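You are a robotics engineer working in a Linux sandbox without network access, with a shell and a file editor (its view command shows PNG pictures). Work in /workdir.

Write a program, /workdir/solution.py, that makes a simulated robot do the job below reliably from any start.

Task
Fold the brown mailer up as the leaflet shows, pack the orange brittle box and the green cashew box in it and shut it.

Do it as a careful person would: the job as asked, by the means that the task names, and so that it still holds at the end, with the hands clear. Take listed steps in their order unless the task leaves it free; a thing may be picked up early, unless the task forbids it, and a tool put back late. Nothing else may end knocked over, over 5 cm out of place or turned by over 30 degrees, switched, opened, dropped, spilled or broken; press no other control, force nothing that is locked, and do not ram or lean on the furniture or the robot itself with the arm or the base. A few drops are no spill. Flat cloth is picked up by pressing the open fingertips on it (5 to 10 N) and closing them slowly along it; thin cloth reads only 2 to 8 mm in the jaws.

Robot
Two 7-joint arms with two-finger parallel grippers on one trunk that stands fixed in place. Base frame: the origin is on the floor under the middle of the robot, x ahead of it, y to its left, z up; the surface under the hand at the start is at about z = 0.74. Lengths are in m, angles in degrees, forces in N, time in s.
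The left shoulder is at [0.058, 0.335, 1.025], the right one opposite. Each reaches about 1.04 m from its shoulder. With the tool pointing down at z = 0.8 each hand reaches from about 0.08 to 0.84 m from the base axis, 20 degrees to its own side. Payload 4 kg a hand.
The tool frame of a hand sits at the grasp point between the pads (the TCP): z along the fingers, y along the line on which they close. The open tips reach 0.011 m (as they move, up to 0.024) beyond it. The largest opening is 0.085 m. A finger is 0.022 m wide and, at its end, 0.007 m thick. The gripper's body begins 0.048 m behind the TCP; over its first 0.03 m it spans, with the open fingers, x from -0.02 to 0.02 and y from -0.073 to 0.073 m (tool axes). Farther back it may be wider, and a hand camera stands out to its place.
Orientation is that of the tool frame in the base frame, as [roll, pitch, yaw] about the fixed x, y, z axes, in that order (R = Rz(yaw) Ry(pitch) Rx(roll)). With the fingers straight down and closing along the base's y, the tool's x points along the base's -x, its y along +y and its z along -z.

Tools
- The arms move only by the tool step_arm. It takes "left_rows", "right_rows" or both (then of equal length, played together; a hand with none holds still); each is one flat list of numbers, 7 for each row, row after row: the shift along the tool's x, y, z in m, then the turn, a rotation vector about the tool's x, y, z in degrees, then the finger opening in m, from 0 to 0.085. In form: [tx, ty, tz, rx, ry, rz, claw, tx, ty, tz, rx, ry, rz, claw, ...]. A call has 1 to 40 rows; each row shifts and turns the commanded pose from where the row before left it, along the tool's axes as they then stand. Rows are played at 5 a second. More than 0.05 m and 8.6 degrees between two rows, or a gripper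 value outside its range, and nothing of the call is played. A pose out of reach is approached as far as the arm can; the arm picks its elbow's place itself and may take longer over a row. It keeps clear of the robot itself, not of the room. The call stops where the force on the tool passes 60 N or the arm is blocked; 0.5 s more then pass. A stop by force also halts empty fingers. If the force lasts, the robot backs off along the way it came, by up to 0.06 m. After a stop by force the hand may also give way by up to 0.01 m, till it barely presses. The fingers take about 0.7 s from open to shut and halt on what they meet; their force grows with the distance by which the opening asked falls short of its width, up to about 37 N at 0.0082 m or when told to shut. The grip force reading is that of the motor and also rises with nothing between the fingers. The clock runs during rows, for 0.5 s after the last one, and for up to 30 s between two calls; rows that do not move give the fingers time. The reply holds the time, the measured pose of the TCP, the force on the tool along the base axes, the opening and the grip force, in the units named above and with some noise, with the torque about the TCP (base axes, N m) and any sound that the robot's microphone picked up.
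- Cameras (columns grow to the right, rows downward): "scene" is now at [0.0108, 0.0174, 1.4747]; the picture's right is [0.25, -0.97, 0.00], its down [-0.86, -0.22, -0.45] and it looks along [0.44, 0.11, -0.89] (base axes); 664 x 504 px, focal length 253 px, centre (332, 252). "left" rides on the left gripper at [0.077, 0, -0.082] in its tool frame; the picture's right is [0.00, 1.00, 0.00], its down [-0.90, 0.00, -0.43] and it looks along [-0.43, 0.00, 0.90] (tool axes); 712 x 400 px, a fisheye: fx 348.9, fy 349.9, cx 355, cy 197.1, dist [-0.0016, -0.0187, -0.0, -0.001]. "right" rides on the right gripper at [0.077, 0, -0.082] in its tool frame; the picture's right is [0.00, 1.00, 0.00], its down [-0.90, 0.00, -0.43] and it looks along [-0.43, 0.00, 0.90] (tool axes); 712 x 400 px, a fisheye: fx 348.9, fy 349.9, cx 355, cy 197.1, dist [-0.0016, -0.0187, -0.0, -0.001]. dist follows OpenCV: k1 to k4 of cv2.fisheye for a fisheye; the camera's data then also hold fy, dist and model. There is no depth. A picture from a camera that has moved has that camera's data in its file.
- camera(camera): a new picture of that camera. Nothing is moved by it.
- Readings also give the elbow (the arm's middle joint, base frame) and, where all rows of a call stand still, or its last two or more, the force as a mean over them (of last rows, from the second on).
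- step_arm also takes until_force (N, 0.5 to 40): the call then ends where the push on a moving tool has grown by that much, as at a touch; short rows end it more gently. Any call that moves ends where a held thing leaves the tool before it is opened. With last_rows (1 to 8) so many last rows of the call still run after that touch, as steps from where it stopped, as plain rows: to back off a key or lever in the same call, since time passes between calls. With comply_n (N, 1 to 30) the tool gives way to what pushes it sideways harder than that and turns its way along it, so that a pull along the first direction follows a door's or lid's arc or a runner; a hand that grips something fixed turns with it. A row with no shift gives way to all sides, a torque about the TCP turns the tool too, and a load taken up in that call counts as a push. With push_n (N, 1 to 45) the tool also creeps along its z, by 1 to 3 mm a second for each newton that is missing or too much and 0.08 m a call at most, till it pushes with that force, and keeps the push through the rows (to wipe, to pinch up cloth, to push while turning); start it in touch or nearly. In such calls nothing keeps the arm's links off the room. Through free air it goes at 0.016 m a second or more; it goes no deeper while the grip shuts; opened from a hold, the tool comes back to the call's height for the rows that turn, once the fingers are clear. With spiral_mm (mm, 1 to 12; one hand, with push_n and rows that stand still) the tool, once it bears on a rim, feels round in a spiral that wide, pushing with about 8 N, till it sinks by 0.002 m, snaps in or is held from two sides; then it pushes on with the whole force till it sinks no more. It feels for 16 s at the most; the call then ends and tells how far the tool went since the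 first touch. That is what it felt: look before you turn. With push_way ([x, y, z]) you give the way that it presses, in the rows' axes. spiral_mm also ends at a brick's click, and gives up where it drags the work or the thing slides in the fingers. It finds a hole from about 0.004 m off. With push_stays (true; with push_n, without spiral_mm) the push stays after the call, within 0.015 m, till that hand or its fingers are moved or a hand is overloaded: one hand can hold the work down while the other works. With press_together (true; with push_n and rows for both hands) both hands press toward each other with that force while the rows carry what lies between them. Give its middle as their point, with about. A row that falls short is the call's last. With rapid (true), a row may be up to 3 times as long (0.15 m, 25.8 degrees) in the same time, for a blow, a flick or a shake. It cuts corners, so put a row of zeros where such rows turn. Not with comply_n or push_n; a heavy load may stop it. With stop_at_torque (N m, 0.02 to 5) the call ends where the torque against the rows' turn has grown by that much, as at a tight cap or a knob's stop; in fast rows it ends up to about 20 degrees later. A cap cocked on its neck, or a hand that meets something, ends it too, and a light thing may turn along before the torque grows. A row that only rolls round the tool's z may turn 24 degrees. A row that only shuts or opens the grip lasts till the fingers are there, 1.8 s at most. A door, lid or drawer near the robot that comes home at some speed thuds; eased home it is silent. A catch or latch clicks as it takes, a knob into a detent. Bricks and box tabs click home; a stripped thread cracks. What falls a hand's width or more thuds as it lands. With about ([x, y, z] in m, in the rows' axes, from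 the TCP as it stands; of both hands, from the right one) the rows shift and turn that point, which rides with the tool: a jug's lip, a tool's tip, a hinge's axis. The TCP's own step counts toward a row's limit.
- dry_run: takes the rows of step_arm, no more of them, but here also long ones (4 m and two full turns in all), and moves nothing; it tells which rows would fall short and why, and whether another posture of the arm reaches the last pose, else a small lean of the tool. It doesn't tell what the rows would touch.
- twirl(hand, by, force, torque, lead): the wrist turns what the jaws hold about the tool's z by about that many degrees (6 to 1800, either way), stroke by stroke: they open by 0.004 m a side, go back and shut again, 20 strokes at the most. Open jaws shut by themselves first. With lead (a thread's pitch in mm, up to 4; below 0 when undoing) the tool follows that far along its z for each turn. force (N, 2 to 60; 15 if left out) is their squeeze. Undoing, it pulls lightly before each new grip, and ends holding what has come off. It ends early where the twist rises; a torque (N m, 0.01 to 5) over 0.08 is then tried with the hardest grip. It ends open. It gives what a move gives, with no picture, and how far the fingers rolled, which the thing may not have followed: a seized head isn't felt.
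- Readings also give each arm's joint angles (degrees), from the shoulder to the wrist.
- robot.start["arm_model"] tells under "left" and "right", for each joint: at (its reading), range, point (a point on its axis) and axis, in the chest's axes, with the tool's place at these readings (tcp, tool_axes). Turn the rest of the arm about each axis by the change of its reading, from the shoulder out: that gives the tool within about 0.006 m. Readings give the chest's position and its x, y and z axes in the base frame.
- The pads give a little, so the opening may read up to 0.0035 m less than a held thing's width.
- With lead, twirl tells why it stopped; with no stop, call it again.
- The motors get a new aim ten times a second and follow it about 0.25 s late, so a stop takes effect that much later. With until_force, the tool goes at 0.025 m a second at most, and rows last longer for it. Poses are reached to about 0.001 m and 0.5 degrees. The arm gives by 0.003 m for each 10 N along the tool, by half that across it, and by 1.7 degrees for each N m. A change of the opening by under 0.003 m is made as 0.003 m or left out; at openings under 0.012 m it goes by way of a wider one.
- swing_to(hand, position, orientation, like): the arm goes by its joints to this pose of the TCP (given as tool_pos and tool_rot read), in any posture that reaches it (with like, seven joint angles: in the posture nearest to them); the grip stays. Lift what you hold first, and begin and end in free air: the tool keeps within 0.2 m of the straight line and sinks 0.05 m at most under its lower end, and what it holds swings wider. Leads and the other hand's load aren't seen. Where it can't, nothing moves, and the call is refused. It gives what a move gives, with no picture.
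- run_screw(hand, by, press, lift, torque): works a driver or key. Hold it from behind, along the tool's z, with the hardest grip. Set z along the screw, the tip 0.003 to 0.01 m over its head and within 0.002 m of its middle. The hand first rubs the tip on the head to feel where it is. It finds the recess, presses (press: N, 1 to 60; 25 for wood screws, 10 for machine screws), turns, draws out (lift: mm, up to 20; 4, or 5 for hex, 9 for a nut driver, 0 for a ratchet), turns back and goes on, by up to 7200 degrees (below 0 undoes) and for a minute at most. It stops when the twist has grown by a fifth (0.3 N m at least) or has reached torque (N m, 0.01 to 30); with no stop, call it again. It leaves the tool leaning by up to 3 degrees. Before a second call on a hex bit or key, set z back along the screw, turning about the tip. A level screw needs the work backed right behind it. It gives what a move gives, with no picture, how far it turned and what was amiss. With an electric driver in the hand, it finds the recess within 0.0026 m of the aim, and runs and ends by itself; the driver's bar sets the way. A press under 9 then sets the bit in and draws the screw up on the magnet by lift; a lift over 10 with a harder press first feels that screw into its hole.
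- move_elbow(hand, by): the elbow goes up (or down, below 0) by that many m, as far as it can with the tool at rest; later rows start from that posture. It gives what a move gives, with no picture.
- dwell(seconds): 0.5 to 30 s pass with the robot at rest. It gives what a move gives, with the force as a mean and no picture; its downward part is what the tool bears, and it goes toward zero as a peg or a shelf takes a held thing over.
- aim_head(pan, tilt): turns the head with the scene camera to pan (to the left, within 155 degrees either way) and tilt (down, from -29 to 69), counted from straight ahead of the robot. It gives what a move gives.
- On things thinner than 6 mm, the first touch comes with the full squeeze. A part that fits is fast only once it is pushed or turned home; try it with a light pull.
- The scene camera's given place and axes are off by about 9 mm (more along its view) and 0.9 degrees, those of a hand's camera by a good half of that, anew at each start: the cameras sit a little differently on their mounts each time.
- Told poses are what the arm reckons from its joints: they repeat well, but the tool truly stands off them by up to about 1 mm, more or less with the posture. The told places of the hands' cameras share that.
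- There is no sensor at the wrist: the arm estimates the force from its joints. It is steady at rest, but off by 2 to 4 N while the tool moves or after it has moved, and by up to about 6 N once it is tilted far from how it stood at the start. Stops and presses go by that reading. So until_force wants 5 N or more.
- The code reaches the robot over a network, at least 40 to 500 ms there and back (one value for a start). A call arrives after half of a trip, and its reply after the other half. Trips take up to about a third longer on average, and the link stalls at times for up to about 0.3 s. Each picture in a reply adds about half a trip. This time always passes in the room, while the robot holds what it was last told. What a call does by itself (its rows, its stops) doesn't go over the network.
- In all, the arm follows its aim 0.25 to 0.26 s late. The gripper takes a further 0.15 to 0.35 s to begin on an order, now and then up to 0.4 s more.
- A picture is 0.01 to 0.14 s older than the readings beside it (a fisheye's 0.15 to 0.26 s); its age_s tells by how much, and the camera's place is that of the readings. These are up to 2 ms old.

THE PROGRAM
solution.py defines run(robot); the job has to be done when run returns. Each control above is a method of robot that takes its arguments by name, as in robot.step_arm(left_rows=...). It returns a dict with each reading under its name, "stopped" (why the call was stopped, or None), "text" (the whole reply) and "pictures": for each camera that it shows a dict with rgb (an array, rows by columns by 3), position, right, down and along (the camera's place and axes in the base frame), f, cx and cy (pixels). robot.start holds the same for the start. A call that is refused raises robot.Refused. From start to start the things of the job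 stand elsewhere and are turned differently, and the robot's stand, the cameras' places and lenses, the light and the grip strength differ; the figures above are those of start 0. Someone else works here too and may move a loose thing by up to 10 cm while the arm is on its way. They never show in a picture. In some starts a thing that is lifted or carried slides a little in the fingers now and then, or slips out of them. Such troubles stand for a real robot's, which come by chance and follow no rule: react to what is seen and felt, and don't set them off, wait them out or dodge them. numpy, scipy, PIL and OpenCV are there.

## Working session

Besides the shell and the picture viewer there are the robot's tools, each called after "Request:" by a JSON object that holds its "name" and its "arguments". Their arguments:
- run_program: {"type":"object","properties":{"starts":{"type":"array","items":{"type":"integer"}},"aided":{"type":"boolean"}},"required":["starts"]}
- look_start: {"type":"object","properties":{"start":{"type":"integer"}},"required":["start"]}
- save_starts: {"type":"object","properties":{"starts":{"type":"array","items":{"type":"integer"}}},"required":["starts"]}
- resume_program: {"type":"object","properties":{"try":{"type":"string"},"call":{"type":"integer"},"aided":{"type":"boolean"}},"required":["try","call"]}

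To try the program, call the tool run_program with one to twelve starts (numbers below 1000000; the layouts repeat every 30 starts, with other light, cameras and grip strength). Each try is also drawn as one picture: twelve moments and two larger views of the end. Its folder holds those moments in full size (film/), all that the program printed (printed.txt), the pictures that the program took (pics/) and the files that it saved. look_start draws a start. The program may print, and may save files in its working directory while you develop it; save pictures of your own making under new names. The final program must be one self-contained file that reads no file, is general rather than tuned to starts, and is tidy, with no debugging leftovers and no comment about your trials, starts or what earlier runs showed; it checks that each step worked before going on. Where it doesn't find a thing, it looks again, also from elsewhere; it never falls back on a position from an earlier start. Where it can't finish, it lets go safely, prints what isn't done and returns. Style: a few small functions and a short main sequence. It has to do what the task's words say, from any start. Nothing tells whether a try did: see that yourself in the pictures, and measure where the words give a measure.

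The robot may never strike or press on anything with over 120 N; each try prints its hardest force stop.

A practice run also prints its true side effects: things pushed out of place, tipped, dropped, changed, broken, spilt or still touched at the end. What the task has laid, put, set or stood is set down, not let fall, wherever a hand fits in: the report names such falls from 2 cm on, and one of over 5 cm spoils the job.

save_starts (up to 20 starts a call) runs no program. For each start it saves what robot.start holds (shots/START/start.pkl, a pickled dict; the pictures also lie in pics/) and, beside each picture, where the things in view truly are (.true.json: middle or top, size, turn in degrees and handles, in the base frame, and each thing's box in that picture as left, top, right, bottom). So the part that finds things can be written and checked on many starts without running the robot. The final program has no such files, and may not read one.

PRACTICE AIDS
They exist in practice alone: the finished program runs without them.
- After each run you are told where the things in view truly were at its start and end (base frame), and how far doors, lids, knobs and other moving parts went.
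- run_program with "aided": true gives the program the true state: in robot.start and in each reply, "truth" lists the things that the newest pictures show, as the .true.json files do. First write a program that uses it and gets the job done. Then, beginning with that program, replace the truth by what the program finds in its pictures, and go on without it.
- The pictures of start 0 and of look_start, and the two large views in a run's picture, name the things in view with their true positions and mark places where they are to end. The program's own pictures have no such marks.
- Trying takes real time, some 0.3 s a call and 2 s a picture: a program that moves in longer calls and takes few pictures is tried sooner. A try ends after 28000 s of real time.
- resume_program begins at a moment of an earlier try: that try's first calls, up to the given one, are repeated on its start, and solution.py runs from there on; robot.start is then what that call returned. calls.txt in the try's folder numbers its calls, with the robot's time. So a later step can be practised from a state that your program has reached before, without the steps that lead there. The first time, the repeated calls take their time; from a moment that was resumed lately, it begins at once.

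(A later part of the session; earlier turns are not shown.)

```bash
cd /workdir && cat src/z_dbg.py; cat sm; cat lg; ls runs | tail -20
```

```text
# ================================================================ DEBUG
import inspect, os, pickle, time
LOG = open('log.txt', 'w') if os.getcwd() != '/workdir' else None
np.set_printoptions(suppress=True, precision=1)
SHORT = {'front wall':'F','back wall':'B','lid':'LID','left front ear':'lfe','right front ear':'rfe','left back ear':'lbe','right back ear':'rbe','left outer wall':'lo','left wall top':'lt','left inner wall':'li','right outer wall':'ro','right wall top':'rt','right inner wall':'ri','left lid wing':'lw','right lid wing':'rw','tuck flap':'T'}
MINE = {'front':'F','back':'B','lid':'LID','flap':'T', **{f'{s} {n}': s[0] + k for s in ('left','right') for n, k in (('front ear','fe'),('back ear','be'),('outer','o'),('top','t'),('inner','i'),('wing','w'))}}
SEEN, NOW, THINGS, CALLS, RIG = {}, {}, {}, [0], [None]
def note(*a): LOG and (LOG.write(" ".join(map(str, a)) + "\n"), LOG.flush())
def ints(x): return ','.join(f'{v:.0f}' for v in x)
FLAT = {'front wall':(0,-93.3),'back wall':(0,93),'lid':(0,184.3),'left outer wall':(-134.8,0),'right outer wall':(134.8,0),'left inner wall':(-204.3,0),'right inner wall':(204.3,0)}
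def true_frame():
    if 'brown mailer' not in THINGS: return None
    m = THINGS['brown mailer']; c = np.array(m['centre'][:2]); y0 = m['yaw']; a = []
    for n, t in THINGS.items():
        if n[13:] in FLAT:
            d = np.array(t['centre'][:2]) - c; e = rot('z', y0)[:2, :2] @ FLAT[n[13:]]
            x = (e[0]*d[1]-e[1]*d[0]) / (np.linalg.norm(e)*np.linalg.norm(d) + 1e-9)
            if abs(x) < 0.03 and np.linalg.norm(d) > 0.05: a.append((np.degrees(x), d @ d))
    a = np.array(a + [(0, 0.02)])
    return Frame(*c, y0 + np.clip(np.average(a[:, 0], weights=a[:, 1]), -0.5, 0.5))
def rel(f, box): return ints(1000 * (f.o - box.o)[:2] @ box.R[:2, :2]) + f' y{(f.yaw - box.yaw + 180) % 360 - 180:.1f}'
def absorb(r):
    for t in r.get('truth') or []:
        THINGS[t['name']] = t
        if 'now' in t: NOW[SHORT.get(t['name'][13:], t['name'])] = t['now']
def say(rig, control):
    r, box = rig.last, rig.box
    st = [f for f in inspect.stack(0)[2:12] if f.function not in ('do', 'play', 'move', 'go', '<lambda>', 'logged')]
    s = f"{CALLS[0]} {st[0].function}" + ('' if control == 'step_arm' else '.' + control)
    for h in rig.hands:
        p, R, w = h.measured()
        s += f" {h.name[0].upper()}" + ints(1000 * (p + R[:, 2] * reach(w) - box.o) @ box.R) + (f" w{h.read('width')*1000:.0f}" if w > 0.001 else '') + " f" + ints(h.read('force') @ box.R)
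        if apart(h.aim, h.measured())[0] > 0.027: s += f" !!off q{ints(h.read('joint angles'))}"
    if r['stopped']: s += ' STOP ' + str(r['stopped'])[:200]
    for k in r:
        if not k.startswith(('left_','right_','chest','head','stop','t','pictures','hardest','arm_model')) and 'allow a turn' not in k and control != 'move_elbow' or 'the ' in k and 'allow a turn' not in k and control != 'move_elbow': s += f' <{k}: {r[k]}>'
    s += f" ELB{r['left_elbow'][1]:.2f}" if r['left_elbow'][1] > 0.37 else f" e{100 * r['left_elbow'][1]:.0f}"
    absorb(r); f = true_frame()
    if f:
        s += ' | M' + rel(f, box) + (f" tilt{THINGS['brown mailer']['tilt']}" if THINGS['brown mailer']['tilt'] > 1 else '')
        for k in sorted(NOW):
            if abs(NOW[k] - SEEN.get(k, 0)) >= 2.5: s += f' {k}={NOW[k]:.0f}'; SEEN[k] = NOW[k]
        for c in CARTONS:
            for n, t in THINGS.items():
                if n.startswith(c) and np.linalg.norm(np.subtract(t['centre'], SEEN.get(c, t['centre']))) > 0.002: s += f" {c}@{ints(1000 * (t['centre'] - box.o) @ box.R)} y{t['yaw'] - box.yaw:.0f}"
                if n.startswith(c): SEEN[c] = t['centre']
    note(s)
_do, _views, _fit, _look, _plan = Rig.do, Rig.views, fit, look, plan
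def logged(self, control, **a):
    _do(self, control, **a); CALLS[0] += 1; say(self, control)
Rig.do = logged
def views(self, *cameras):
    out = []
    for name in cameras:
        r = self.robot.camera(camera=name); CALLS[0] += 1; absorb(r)
        out.append(View(name, r['pictures'][name], self.mounts)); out[-1].call = CALLS[0]
    return out
Rig.views = views
RECORD = []
def fit(views, colour, shape, frame, angles, calibrate=False):
    t0 = time.process_time(); out = _fit(views, colour, shape, frame, angles, calibrate)
    t = [t for n, t in THINGS.items() if n.startswith(colour)]
    f = true_frame() if colour == 'brown' else Frame(*t[0]['centre'][:2], t[0]['yaw']) if t else None
    note(f"    fit {colour} {[v.call for v in views]} share {out[0]:.2f}", 'err ' + rel(out[1], f) if f else f'at {out[1].o[:2] * 1000} {out[1].yaw:.1f}',
         ' '.join(f"{MINE[k]}={a:.0f}" + (f"/{NOW[MINE[k]]:.0f}" if MINE[k] in NOW else '') for k, a in out[2].items()), f'{time.process_time() - t0:.1f}s')
    if calibrate and len(views) > 3: note('    mounts', {k: np.round(v, 2).tolist() for k, v in views[0].mounts.items()})
    RECORD.append(dict(calls=[v.call for v in views], names=[v.name for v in views], colour=colour, frame=(*frame.o[:2], frame.yaw), angles=dict(angles), mounts={k: v.copy() for k, v in views[0].mounts.items()},
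                       true=f and (*f.o[:2], f.yaw), now={k: NOW[m] for k, m in MINE.items() if m in NOW}))
    pickle.dump(RECORD, open('fits.pkl', 'wb'))
    return out
_attempt, _get_ready, STATES = attempt, get_ready, {}
class Last(Exception): pass
def attempt(rig, step):
    if step.name == LAST: raise Last
    name = step.name
    while name in STATES: name += '+'
    STATES[name] = dict(call=CALLS[0], packed={k: float(v) for k, v in rig.packed.items()}, box=[*map(float, rig.box.o[:2]), float(rig.box.yaw)], angles={k: float(v) for k, v in rig.angles.items()}, mounts={k: v.tolist() for k, v in rig.mounts.items()},
                        **{h.name: (h.aim[0].tolist(), h.aim[1].tolist(), float(h.aim[2])) for h in rig.hands})
    pickle.dump(STATES, open('states.pkl', 'wb'))
    note(f"== {name} (resume at call {CALLS[0]}, t={rig.last.get('time')})")
    ok = _attempt(rig, step)
    if not ok: note('!! FAILED', name); print('failed:', name)
    return ok
def plan(rig):
    steps = _plan(rig); absorb(rig.last)
    return steps[[s.name for s in steps].index(FIRST.rstrip('+')):] if FIRST else steps
def get_ready(rig):
    global look
    if not FIRST: return _get_ready(rig)
    CALLS[0] = STATE['call']; rig.calibrated = not FIRST.startswith('blank'); rig.box = Frame(*STATE['box']); rig.locked = {h for h in rig.hands if STATE['angles'].get(h.name + ' outer', 0) > 80}; rig.angles = STATE['angles']; rig.packed = STATE.get('packed', {}); rig.mounts.update({k: np.array(v) for k, v in STATE['mounts'].items()})
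    for h in rig.hands: h.aim = np.array(STATE[h.name][0]), np.array(STATE[h.name][1]), STATE[h.name][2]
    def look(rig):
        global look
        look = _look
_run, _print = run, print
def print(*a): _print(*a); note('!! PRINT', *a)
def run(robot):
    try: _run(robot)
    except Last: pass
    note('END', {k: round(v) for k, v in NOW.items()})
DROPS = []
_put = put
def put(rig, colour, u):
    if not DROPS or DROPS[0][0] != colour: return _put(rig, colour, u)
    _, du, dv = DROPS.pop(0); L, w = rig.left, CARTONS[colour][1]
    L.go(L.at([265, -15, 80], w=w - 6), 80); L.move(L.at([-du, dv, 80], w=w - 6)); L.move(*[L.at([-du, dv, 80], w=w + 10)] * 4)
    rig.do('dwell', seconds=1); note('   DROPPED', [(t['centre'], t.get('tilt'), t['yaw']) for n, t in THINGS.items() if n.startswith(colour)])
    raise Trouble('test drop')
#!/bin/bash
# ./sm [n]: summary of the last n runs
for d in $(ls -d /workdir/runs/* | tail -${1:-1}); do echo "##### $d: $(cat $d/printed.txt | tr '\n' '|' | cut -c1-700)"; [ -f $d/log.txt ] && grep -E "^!!|^END|STOP|ELB0.4|ELB0.39|!!off" $d/log.txt | grep -v "left the tool" | cut -c1-${2:-230}; done
#!/bin/bash
cut -c1-${2:-260} $(ls -d /workdir/runs/* | tail -${1:-1} | head -1)/log.txt
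057_start10
057_start18
057_start24
057_start6
058_start10
059_start1
059_start10
059_start21
059_start22
059_start6
059_start8
060_start21
061_start21
062_start11
062_start12
062_start23
062_start26
062_start29
062_start3
063_start26
```

```bash
cd /workdir && awk '/== front wall lifted/,/== right side lifted/' runs/062_start26/log.txt | cut -c1-240 | head -70; echo ------; cut -c1-240 runs/063_start26/log.txt | head -50
```

```text
== front wall lifted (resume at call 57, t=121.9)
58 hold L-20,-33,26 f0,0,1 R179,-37,138 f1,1,-2 e24 | M-3,-0 y-0.3
59 hold L-18,-32,6 f-7,-4,30 R179,-37,138 f1,1,-2 e24 | M-2,1 y-0.1
60 lift_wall L-18,-32,6 f-7,-4,30 R144,-92,17 w50 f0,1,-1 e24 | M-1,1 y-0.1
61 lift_wall L-18,-32,6 f-7,-4,30 R132,-91,4 w52 f7,-0,9 e24 | M-1,1 y-0.2
62 lift_wall L-18,-32,6 f-6,-3,30 R102,-91,53 w51 f5,2,4 e24 | M-1,1 y-0.2 rfe=60
63 lift_wall L-18,-32,6 f-6,-3,30 R111,-92,26 w50 f4,1,-2 e24 | M-1,1 y-0.2 rfe=30
64 lift_wall L-18,-32,6 f-6,-3,30 R118,-91,20 w3 f2,2,2 e24 | M-1,1 y-0.2 rfe=44
65 lift_wall L-17,-32,5 f-5,-3,30 R118,-66,37 w3 f1,-1,5 e24 | M-1,1 y-0.2 F=49
66 lift_wall L-17,-31,5 f-5,-3,30 R155,-66,61 w30 f2,1,-0 e24 | M-1,1 y-0.2 F=22 rfe=27
67 lift_wall L-17,-31,5 f-5,-3,30 R150,-76,7 f-1,3,3 e24 | M-1,1 y-0.1 F=9 rfe=-1
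68 lift_wall L-17,-31,5 f-4,-3,30 R125,-59,47 f1,0,-1 e24 | M-1,1 y-0.1 F=16 rfe=11
69 park L-191,-36,142 f-1,2,-1 R180,-37,138 f0,1,-1 e23 | M-2,1 y-0.2
    fit brown [70, 71, 72] share 0.84 err 3,0 y0.3 B=79/79 rbe=2/4 F=15/16 0.3s
    fit brown [70, 71, 72] share 0.84 err 3,1 y0.3 B=79/79 rbe=2/4 F=14/16 0.3s
    fit brown [70, 71, 72] share 0.83 err 3,1 y0.3 B=79/79 rbe=2/4 F=13/16 0.3s
== front wall (resume at call 72, t=149.1)
73 hold L-15,10,25 f1,0,0 R178,-38,138 f0,1,-0 e16 | M-3,-0 y-0.3
74 hold L-13,12,3 f-10,-6,29 R178,-39,138 f0,1,-1 e16 | M-1,1 y-0.2
75 fold_front_wall L-13,12,3 f-10,-5,28 R30,-142,5 f0,0,-1 e16 | M-1,1 y-0.4
76 crease L-10,15,6 w6 f1,-0,4 R31,-44,50 f1,-1,2 STOP stopped in row 24 (left hand): the force on the tool passed its limit at 60 N (the readings are from after the stop); the commanded pose is now the measured one e16 | M0,11 y2.1 B=76 F=
77 crease L-13,16,2 w2 f-7,-4,32 R30,-35,38 f3,-3,4 e16 | M1,16 y3.2 F=120
78 crease.dwell L-12,17,2 w2 f-7,-3,31 R30,-34,37 f3,-3,4 e16 | M1,16 y3.2
79 crease L-12,17,2 w2 f-6,-3,31 R29,-105,42 f-0,1,-0 e16 | M1,16 y2.8 F=70 rfe=11
80 park L-193,-35,138 f-0,-1,-1 R177,-38,140 f-0,1,-1 e23 | M0,15 y2.8
    fit brown [81, 82, 83] share 0.87 err 2,1 y0.3 B=76/75 rbe=3/4 F=69/70 0.3s
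    fit brown [81, 82, 83] share 0.87 err 2,1 y0.3 B=76/75 rbe=3/4 F=69/70 0.3s
    fit brown [81, 82, 83] share 0.58 err 2,1 y0.3 B=77/75 rbe=3/4 F=15/70 0.3s
== right ears (resume at call 83, t=177.4)
84 hold L-21,2,22 f0,2,1 R172,-63,139 f0,1,-1 e10 | M-2,-1 y-0.2
85 hold L-20,2,3 f-4,-2,19 R172,-64,140 f-0,1,-2 e10 | M-1,0 y-0.3
86 fold_ear L-20,2,3 f-4,-2,19 R165,94,9 f4,1,-1 e10 | M-1,0 y-0.1
87 crease L-20,2,3 f-4,-2,19 R65,33,24 f3,0,-1 e10 | M-1,0 y-0.1 B=70 rbe=147
88 crease.dwell L-19,3,3 f-4,-2,19 R65,33,23 f3,1,-1 e10 | M0,0 y-0.1
89 crease L-19,3,3 f-3,-2,18 R126,26,25 f2,1,-0 e10 | M0,0 y-0.1 rbe=87
90 fold_ear L-19,3,3 f-3,-2,19 R140,21,26 f3,2,0 e10 | M0,0 y-0.1
91 fold_ear L-19,3,3 f-3,-2,18 R145,-90,10 f2,1,-0 e10 | M0,0 y-0.1
92 crease L-19,3,3 f-3,-2,18 R66,-31,24 f3,2,-0 e10 | M0,1 y-0.1 F=66 rfe=146
93 crease.dwell L-19,3,3 f-3,-1,18 R66,-31,24 f3,2,-0 e10 | M0,1 y-0.1
94 crease L-20,3,3 f-3,-1,18 R126,-26,25 f3,1,0 e10 | M0,1 y-0.1 rfe=87
95 fold_ear L-20,3,3 f-3,-2,18 R141,-20,26 f2,1,-1 e10 | M0,1 y-0.1
96 park L-198,-41,138 f0,2,0 R173,-63,139 f0,0,-0 e23 | M0,0 y-0.3
    fit brown [97, 98, 99] share 0.89 err 2,1 y0.3 B=71/70 rbe=88/87 F=66/66 rfe=88/87 0.3s
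    fit brown [97, 98, 99] share 0.86 err 1,1 y0.3 B=71/70 rbe=50/87 F=66/66 rfe=49/87 0.3s
    fit brown [97, 98, 99] share 0.83 err 2,1 y0.3 B=71/70 rbe=3/87 F=66/66 rfe=4/87 0.3s
== left ears (resume at call 99, t=223.4)
100 hold L-200,-42,138 f-0,1,1 R19,0,24 f1,2,0 e23 | M-2,-1 y-0.3
101 hold L-200,-43,138 f-0,1,1 R20,2,3 f5,-4,26 e23 | M-2,-1 y-0.3
102 fold_ear L-167,93,8 f0,1,-1 R20,2,3 f5,-3,27 e30 | M-2,-1 y-0.3
103 crease L-67,34,21 f-0,1,1 R20,2,3 f5,-3,26 e20 | M-3,-1 y-0.3 B=73 lbe=150
104 crease.dwell L-67,34,21 f-1,1,1 R20,2,3 f5,-3,26 e20 | M-3,0 y-0.3
105 crease L-128,26,23 f-1,1,0 R20,2,3 f5,-3,27 e31 | M-3,0 y-0.3 lbe=89
106 fold_ear L-142,21,24 f1,1,-2 R20,2,3 f5,-3,27 e32 | M-3,0 y-0.3
107 fold_ear L-147,-89,9 f-2,1,1 R22,5,3 f6,3,24 e12 | M3,6 y-3.4 F=4
108 crease L-67,-31,20 f-1,1,0 R22,5,3 f6,3,24 e21 | M3,6 y-3.4 F=25
109 crease.dwell L-67,-31,21 f-0,1,0 R22,5,3 f5,3,24 e21 | M2,6 y-3.4
110 crease L-128,-26,23 f2,2,1 R22,5,3 f5,3,24 e25 | M2,6 y-3.4
111 fold_ear L-142,-19,25 f-1,0,0 R22,5,3 f5,3,24 e26 | M2,6 y-3.4
112 park L-199,-43,137 f1,0,1 R170,-64,140 f2,0,-0 e24 | M2,5 y-3.9
    fit brown [113, 114, 115] share 0.66 err 1,1 y0.2 B=74/73 rbe=87/87 F=37/25 rfe=86/86 lbe=87/89 lfe=88/-2 0.4s
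    fit brown [113, 114, 115] share 0.62 err 2,0 y0.3 B=73/73 rbe=87/87 F=40/25 rfe=86/86 lbe=49/89 lfe=48/-2 0.3s
    fit brown [113, 114, 115] share 0.81 err 2,0 y0.3 B=73/73 rbe=88/87 F=26/25 rfe=87/86 lbe=-0/89 lfe=-1/-2 0.4s
116 raise_elbow.move_elbow L-200,-60,137 f1,2,1 R170,-59,140 f1,1,-0 e23 | M-2,-0 y-0.3
!! FAILED left ears
!! PRINT failed: left ears
== left ears+ (resume at call 116, t=275.3)
117 drag L-148,0,22 f-1,-0,-1 R147,1,20 f-0,0,-1 e15 | M-2,-0 y-0.3
118 drag L-160,-23,22 f0,2,-1 R137,-23,20 f-0,1,-1 e16 | M-10,-17 y-0.8
119 park L-200,-60,141 f0,-1,0 R170,-59,140 f0,-0,-2 e23 | M-10,-17 y-0.8
    fit brown [120, 121, 122] share 0.81 err 0,1 y0.1 B=73/73 rbe=86/87 F=24/25 rfe=86/86 lbe=-0/89 lfe=-2/-2 0.4s
------
== front wall (resume at call 72, t=149.6)
73 hold L-15,10,26 f1,1,1 R178,-38,138 f0,1,-1 e16 | M-3,-0 y-0.3 B=79 F=16 rbe=4 rfe=11
74 hold L-13,12,3 f-7,-5,28 R178,-39,138 f0,1,-1 e16 | M-1,1 y-0.3
75 fold_front_wall L-13,12,3 f-7,-5,28 R30,-143,2 f1,0,-0 e16 | M-1,1 y-0.4
76 crease L-13,12,3 f-7,-4,29 R31,-131,2 f-0,-3,0 e16 | M-1,2 y-0.3
77 crease L-12,12,3 f-6,-4,28 R31,-124,18 f0,-4,-1 e16 | M-0,1 y-0.3 F=31
78 crease L-11,14,3 f-5,-3,26 R31,-77,50 f1,-3,-2 e16 | M1,3 y0.6 F=83
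79 crease L-11,14,3 f-5,-3,26 R31,-73,52 f1,-3,-2 e16 | M1,3 y0.6 F=87
       90 {'F': 86.9, 'rfe': 11.0, 'lfe': 1.1, 'ro': 0.2, 'lo': 0.1} 0
80 crease L-11,14,3 f-5,-2,26 R31,-70,54 f2,-3,-2 e16 | M1,3 y0.6 F=90
       93 {'F': 89.8, 'rfe': 11.0, 'lfe': 1.1, 'ro': 0.2, 'lo': 0.1} 0
81 crease L-11,14,3 f-5,-2,26 R30,-68,55 f1,-3,-2 e16 | M1,3 y0.6 F=92
       96 {'F': 92.5, 'rfe': 11.0, 'lfe': 1.1, 'ro': 0.1, 'lo': 0.1} 0
82 crease L-11,14,3 f-5,-2,26 R31,-65,56 f1,-4,-1 e16 | M1,3 y0.6 F=95
       99 {'F': 95.1, 'rfe': 11.0, 'lfe': 1.1, 'ro': 0.1, 'lo': 0.1} 0
83 crease L-11,14,3 f-5,-2,26 R31,-61,56 f2,-3,-2 e16 | M1,3 y0.6 F=99
       102 {'F': 99.0, 'rfe': 11.0, 'lfe': 1.1, 'ro': 0.1, 'lo': 0.1} 0
84 crease L-11,14,3 f-4,-2,26 R31,-60,56 f1,-5,-1 e16 | M1,3 y0.6
       105 {'F': 100.8, 'rfe': 10.9, 'lfe': 1.1, 'ro': -0.1, 'lo': 0.1} 0
85 crease L-11,14,3 f-5,-2,26 R31,-57,56 f1,-5,2 e16 | M1,3 y0.6 F=104
       108 {'F': 103.5, 'rfe': 10.6, 'lfe': 1.1, 'ro': -0.6, 'lo': 0.2} 0
86 crease L-11,14,3 f-5,-2,27 R31,-53,55 f2,-4,3 e16 | M1,3 y0.6 F=107
       111 {'F': 107.2, 'rfe': 10.2, 'lfe': 1.1, 'ro': -1.4, 'lo': 0.5} 0
87 crease L-11,14,4 f-5,-3,27 R30,-50,55 f2,-5,4 e16 | M1,3 y0.5 F=110
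       114 {'F': 110.5, 'rfe': 9.6, 'lfe': 1.1, 'ro': -1.9, 'lo': 0.7} 0
88 crease L-11,14,4 f-5,-2,27 R30,-48,54 f1,-5,5 e16 | M1,3 y0.6 F=114
       117 {'F': 113.7, 'rfe': 9.0, 'lfe': 1.1, 'ro': -2.4, 'lo': 0.8} 1
89 crease L-11,14,4 f-5,-3,27 R30,-44,52 f2,-4,5 e16 | M1,3 y0.6 F=117 rfe=8 ro=-3
       120 {'F': 117.2, 'rfe': 8.3, 'lfe': 0.9, 'ro': -2.7, 'lo': 0.7} 1
90 crease L-11,14,3 f-4,-1,26 R31,-41,50 f2,-1,3 e16 | M1,3 y0.6 F=121 rfe=2 ro=-0
       123 {'F': 120.8, 'rfe': 1.7, 'lfe': 0.7, 'ro': -0.0, 'lo': 0.5} 0
91 crease L-11,14,3 f-4,-1,26 R30,-39,48 f1,-2,3 e16 | M1,3 y0.6 F=124
       126 {'F': 124.0, 'rfe': 1.2, 'lfe': 0.6, 'ro': -0.0, 'lo': 0.3} 0
92 crease L-11,14,3 f-4,-1,26 R31,-36,46 f1,-0,4 e16 | M1,3 y0.6 F=128
       129 {'F': 127.6, 'rfe': 0.7, 'lfe': 0.5, 'ro': -0.0, 'lo': 0.1} 0
93 crease L-11,14,3 f-4,-1,26 R31,-35,44 f1,0,3 e16 | M1,3 y0.6 F=130
       132 {'F': 130.4, 'rfe': 0.4, 'lfe': 0.3, 'ro': -0.0, 'lo': 0.0} 0
94 crease L-11,14,3 f-4,-1,26 R31,-34,41 f2,-0,4 e16 | M1,3 y0.6 F=133
       135 {'F': 133.0, 'rfe': 0.1, 'lfe': 0.1, 'ro': -0.0, 'lo': 0.0} 0
95 crease L-11,14,3 f-4,-1,26 R31,-33,39 f2,-1,6 e16 | M1,3 y0.6
       138 {'F': 135.1, 'rfe': -0.7, 'lfe': -1.2, 'ro': 0.0, 'lo': 0.0} 0
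96 crease L-11,14,3 f-4,-1,26 R31,-31,38 f2,-1,8 e16 | M1,3 y0.6 F=137 lfe=-4 rfe=-4
       141 {'F': 137.0, 'rfe': -3.6, 'lfe': -4.1, 'ro': 0.0, 'lo': 0.0} 0
97 crease L-11,14,3 f-4,-2,26 R30,-100,40 f1,2,-0 e16 | M1,3 y0.6 F=76 lfe=-1 rfe=8
98 park L-193,-37,141 f-1,-1,0 R178,-39,138 f0,0,-1 e23 | M-0,2 y0.7
    fit brown [99, 100, 101] share 0.88 err 2,0 y0.3 B=78/78 rbe=2/4 F=77/76 0.3s
    fit brown [99, 100, 101] share 0.72 err 2,1 y0.3 B=79/78 rbe=2/4 F=63/76 0.2s
    fit brown [99, 100, 101] share 0.60 err 2,2 y0.3 B=79/78 rbe=3/4 F=44/76 0.2s
END {'rw': 1, 'lw': 0, 'ri': 0, 'rt': 1, 'rfe': 8, 'li': 0, 'lt': 0, 'ro': 0, 'rbe': 4, 'lfe': -1, 'lo': 0, 'lbe': -1, 'B': 78, 'LID': 0, 'F': 76}
```

```bash
cd /workdir && for d in runs/062_start12 runs/062_start11 runs/062_start29 runs/059_start8; do echo "#### $d"; awk '/== lid tucked in/,/== lid pressed/' $d/log.txt | cut -c1-220 | grep -v park; done
```

```text
#### runs/062_start12
== lid tucked in (resume at call 277, t=733.0)
278 shut_lid L-141,-1,80 f-1,-1,3 R187,-26,141 f1,-1,-1 e-2 | M1,1 y0.4
279 shut_lid L-106,-0,62 f-3,-3,20 R187,-26,142 f1,-1,-1 e-3 | M2,1 y0.2
280 shut_lid L-107,0,62 f-3,-3,20 R-40,30,147 w85 f-0,-1,1 e-3 | M2,1 y0.2
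281 shut_lid L-107,1,62 f-4,-3,19 R-40,-39,122 w85 f0,0,1 e-3 | M2,1 y0.1 B=91 LID=44
282 shut_lid L-108,1,61 f-4,-3,19 R-41,-16,110 w53 f-1,-3,3 e-3 | M2,1 y0.2 LID=47 T=110
283 shut_lid L-108,1,62 f-4,-2,20 R-39,-23,83 w54 f1,-0,3 e-3 | M2,1 y0.2 LID=64 T=113
284 shut_lid L-108,1,61 f-3,-2,19 R-40,-37,79 w84 f0,4,4 e-3 | M2,1 y0.2 T=83
285 shut_lid L-108,1,61 f-3,-2,19 R-41,-43,54 w84 f3,-1,9 e-3 | M2,1 y0.1 LID=85 T=62
286 shut_lid L-108,1,61 f-4,-2,19 R-0,-48,113 w7 f-2,-0,-1 e-3 | M2,1 y0.1 LID=64
287 shut_lid L-186,-51,140 f-0,-0,0 R-0,-48,113 f-1,-0,-0 e-2 | M2,1 y0.1
    fit brown [289, 290, 291] share 0.86 err -0,-1 y-0.2 B=91/91 rbe=88/90 F=87/91 rfe=84/90 lbe=86/90 lfe=84/90 ro=89/90 ri=89/88 rt=91/91 lo=90/90 li=89/87 lt=91/93 T=87/63 rw=93/92 lw=91/91 LID=89/46 0.5s
    fit brown [289, 290, 291] share 0.97 err -0,-1 y-0.3 B=91/91 rbe=88/90 F=88/91 rfe=85/90 lbe=86/90 lfe=84/90 ro=89/90 ri=89/88 rt=91/91 lo=90/90 li=89/87 lt=91/93 T=70/63 rw=93/92 lw=90/91 LID=45/46 0.5s
    fit brown [289, 290, 291] share 0.53 err -0,-1 y-0.2 B=88/91 rbe=88/90 F=87/91 rfe=84/90 lbe=85/90 lfe=84/90 ro=89/90 ri=89/88 rt=91/91 lo=90/90 li=89/87 lt=91/93 T=74/63 rw=93/92 lw=91/91 LID=-3/46 0.5s
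!! FAILED lid tucked in
!! PRINT failed: lid tucked in
== lid tucked in+ (resume at call 291, t=778.4)
292 shut_lid L-141,-1,81 f-2,-1,2 R185,-26,141 f0,-2,-2 e1 | M0,1 y0.3
293 shut_lid L-106,-0,63 f-4,-3,19 R185,-27,141 f1,-1,-2 e-1 | M1,1 y0.3
294 shut_lid L-106,-0,63 f-3,-3,19 R-41,-30,131 w85 f0,-1,1 e-1 | M1,1 y0.2
295 shut_lid L-106,0,63 f-4,-3,20 R-41,-38,121 w85 f1,-1,1 e-1 | M1,1 y0.2 T=66
296 shut_lid L-107,0,62 f-4,-2,19 R-41,-14,110 w55 f-1,-2,1 e-1 | M1,1 y0.2 LID=48 T=108
297 shut_lid L-107,1,62 f-4,-2,19 R-40,-24,84 w55 f1,-2,2 e-1 | M1,1 y0.2 LID=66
298 shut_lid L-107,1,62 f-4,-2,19 R-41,-38,78 w85 f1,-1,-0 e-1 | M1,1 y0.2 T=103 ri=89
299 shut_lid L-107,1,62 f-4,-2,19 R-41,-43,53 w85 f1,1,4 e-1 | M1,1 y0.2 LID=87 T=92
300 shut_lid L-107,1,62 f-4,-2,19 R-1,-48,113 f-1,-1,0 e-1 | M1,1 y0.2
301 shut_lid L-186,-51,141 f0,0,1 R-1,-48,113 f-1,-1,-1 e0 | M1,1 y0.2
    fit brown [303, 304, 305] share 0.99 err -0,0 y-0.4 B=90/91 rbe=88/90 F=88/90 rfe=85/90 lbe=85/90 lfe=84/90 ro=88/90 ri=89/89 rt=91/90 lo=87/90 li=89/87 lt=91/92 T=86/92 rw=93/92 lw=90/91 LID=90/88 0.5s
    fit brown [303, 304, 305] share 0.99 err 0,0 y-0.4 B=90/91 rbe=88/90 F=88/90 rfe=85/90 lbe=85/90 lfe=84/90 ro=89/90 ri=89/89 rt=91/90 lo=88/90 li=89/87 lt=91/92 T=89/92 rw=93/92 lw=90/91 LID=84/88 0.5s
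    fit brown [303, 304, 305] share 0.84 err -0,0 y-0.4 B=90/91 rbe=88/90 F=88/90 rfe=84/90 lbe=85/90 lfe=84/90 ro=89/90 ri=89/89 rt=91/90 lo=90/90 li=89/87 lt=91/92 T=69/92 rw=93/92 lw=90/91 LID=45/88 0.5s
== lid pressed home (resume at call 305, t=824.4)
#### runs/062_start11
== lid tucked in (resume at call 290, t=734.2)
291 shut_lid L-141,0,79 f-1,-0,1 R192,-22,139 f-0,1,1 e-2 | M2,-1 y0.5
292 shut_lid L-107,0,61 f-3,-4,17 R192,-22,140 f-0,1,1 e-3 | M2,-1 y0.5
293 shut_lid L-107,0,60 f-3,-4,17 R-41,28,143 w85 f-0,-1,-0 e-3 | M2,0 y0.4
294 shut_lid L-108,0,60 f-3,-3,17 R-39,-40,118 w85 f-1,1,3 e-3 | M2,0 y0.4 LID=45
295 shut_lid L-108,1,60 f-4,-3,16 R-39,-16,108 w56 f0,-1,6 e-3 | M2,0 y0.4 T=112
296 shut_lid L-108,1,60 f-4,-3,17 R-39,-25,79 w56 f3,1,4 e-3 | M2,0 y0.4 LID=66
297 shut_lid L-108,1,60 f-4,-3,16 R-40,-39,75 w85 f1,3,4 e-3 | M2,0 y0.4 T=104
298 shut_lid L-108,1,60 f-4,-3,16 R-39,-45,49 w85 f0,-0,5 e-3 | M2,0 y0.4 LID=90 T=90
299 shut_lid L-108,1,60 f-4,-3,16 R0,-50,109 f-1,-1,1 e-3 | M2,0 y0.4 LID=87 T=93
300 shut_lid L-186,-50,140 f-0,-1,0 R0,-50,108 f-1,-1,1 e-2 | M2,0 y0.4
    fit brown [302, 303, 304] share 0.93 err -1,-0 y-0.5 B=90/91 rbe=86/90 F=89/89 rfe=86/90 lbe=87/90 lfe=85/90 ro=86/90 ri=89/89 rt=89/90 lo=87/90 li=89/87 lt=91/93 T=90/93 rw=89/92 lw=88/91 LID=85/87 0.5s
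    fit brown [302, 303, 304] share 0.82 err -2,0 y-0.5 B=91/91 rbe=86/90 F=89/89 rfe=86/90 lbe=87/90 lfe=85/90 ro=87/90 ri=89/89 rt=89/90 lo=92/90 li=89/87 lt=91/93 T=90/93 rw=90/92 lw=88/91 LID=51/87 0.5s
    fit brown [302, 303, 304] share 0.58 err -2,-0 y-0.5 B=88/91 rbe=86/90 F=89/89 rfe=86/90 lbe=85/90 lfe=85/90 ro=86/90 ri=89/89 rt=90/90 lo=87/90 li=89/87 lt=91/93 T=78/93 rw=89/92 lw=88/91 LID=-2/87 0.5s
== lid pressed home (resume at call 304, t=779.4)
#### runs/062_start29
== lid tucked in (resume at call 274, t=638.7)
275 shut_lid L-141,-1,80 f2,1,2 R189,-22,140 f0,1,-2 e-2 | M0,0 y0.2
276 shut_lid L-107,-1,61 f-1,-4,19 R190,-22,140 f0,0,-1 e-3 | M1,0 y0.1
277 shut_lid L-107,-1,61 f-1,-4,20 R-39,30,144 w85 f0,1,-1 e-3 | M1,0 y0.1
278 shut_lid L-107,-0,61 f-1,-3,19 R-39,-39,119 w85 f1,3,0 e-3 | M1,0 y0.1 LID=45
279 shut_lid L-107,-0,61 f-1,-3,19 R-40,-16,107 w53 f0,-2,2 e-3 | M1,0 y0.1 LID=49 T=112 rt=92
280 shut_lid L-107,0,61 f-1,-3,18 R-39,-24,81 w54 f1,2,0 e-3 | M1,0 y0.1 LID=66
281 shut_lid L-107,0,61 f-1,-3,19 R-40,-38,75 w83 f-0,3,1 e-3 | M1,0 y0.1 T=104
282 shut_lid L-107,0,61 f-1,-3,19 R-40,-43,49 w83 f-0,2,3 e-3 | M1,0 y0.1 LID=91 T=89
283 shut_lid L-107,0,61 f-2,-3,19 R1,-49,110 f-1,1,-2 e-3 | M1,0 y0.1
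284 shut_lid L-186,-50,140 f0,0,1 R1,-49,110 f-1,0,-2 e-2 | M1,0 y0.1
    fit brown [286, 287, 288] share 0.94 err -1,0 y-0.2 B=91/91 rbe=86/90 F=89/89 rfe=86/90 lbe=86/90 lfe=86/90 ro=86/90 ri=89/88 rt=90/92 lo=88/90 li=89/87 lt=91/93 T=90/89 rw=88/92 lw=90/91 LID=84/90 0.5s
    fit brown [286, 287, 288] share 0.84 err -1,0 y-0.2 B=91/91 rbe=87/90 F=89/89 rfe=85/90 lbe=87/90 lfe=86/90 ro=87/90 ri=89/88 rt=90/92 lo=92/90 li=89/87 lt=91/93 T=96/89 rw=89/92 lw=90/91 LID=58/90 0.5s
    fit brown [286, 287, 288] share 0.61 err -1,0 y-0.2 B=92/91 rbe=87/90 F=89/89 rfe=86/90 lbe=87/90 lfe=86/90 ro=86/90 ri=89/88 rt=90/92 lo=88/90 li=89/87 lt=91/93 T=77/89 rw=89/92 lw=90/91 LID=5/90 0.5s
== lid pressed home (resume at call 288, t=682.1)
#### runs/059_start8
== lid tucked in (resume at call 269, t=657.8)
270 shut_lid L-140,-2,79 f-1,-1,3 R187,-27,140 f-0,-0,0 | M1,1 y0.1
271 shut_lid L-106,-0,62 f-4,-6,22 R187,-28,141 f-1,-0,0 | M2,1 y-0.4
272 shut_lid L-106,-0,62 f-4,-5,22 R-41,29,145 w85 f0,1,1 | M2,1 y-0.5
273 shut_lid L-106,-0,62 f-4,-5,22 R-40,-40,119 w85 f0,4,1 | M2,1 y-0.4 LID=45
274 shut_lid L-106,0,61 f-4,-4,21 R-40,-17,107 w54 f0,-4,3 | M2,1 y-0.4 LID=49 T=110
275 shut_lid L-106,0,61 f-4,-4,21 R-39,-24,81 w54 f0,2,3 | M2,1 y-0.4 LID=66 T=113
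276 shut_lid L-106,0,61 f-4,-4,21 R-40,-38,75 w83 f-0,3,5 | M2,1 y-0.4 T=104
277 shut_lid L-106,0,61 f-4,-4,21 R-40,-44,48 w83 f1,3,5 | M2,1 y-0.4 LID=91 T=89
278 shut_lid L-106,0,61 f-4,-4,21 R0,-49,110 f0,0,1 | M2,1 y-0.5
279 shut_lid L-185,-51,139 f-1,-1,1 R0,-49,110 f0,1,1 | M2,1 y-0.5
    fit brown [281, 282, 283] share 0.89 err 1,0 y0.2 B=91/91 rbe=85/90 F=89/89 rfe=86/90 lbe=87/90 lfe=85/90 ro=89/90 ri=89/89 rt=90/90 lo=86/90 li=89/90 lt=91/89 T=90/89 rw=92/92 lw=90/91 LID=84/91 0.5s
    fit brown [281, 282, 283] share 0.81 err 0,0 y0.2 B=91/91 rbe=85/90 F=89/89 rfe=86/90 lbe=87/90 lfe=86/90 ro=89/90 ri=89/89 rt=90/90 lo=92/90 li=89/90 lt=91/89 T=96/89 rw=92/92 lw=90/91 LID=60/91 0.4s
    fit brown [281, 282, 283] share 0.54 err 1,0 y0.2 B=90/91 rbe=85/90 F=89/89 rfe=86/90 lbe=86/90 lfe=85/90 ro=88/90 ri=89/89 rt=90/90 lo=86/90 li=89/90 lt=91/89 T=77/89 rw=92/92 lw=90/91 LID=0/91 0.4s
== lid pressed home (resume at call 283, t=700.1)
```

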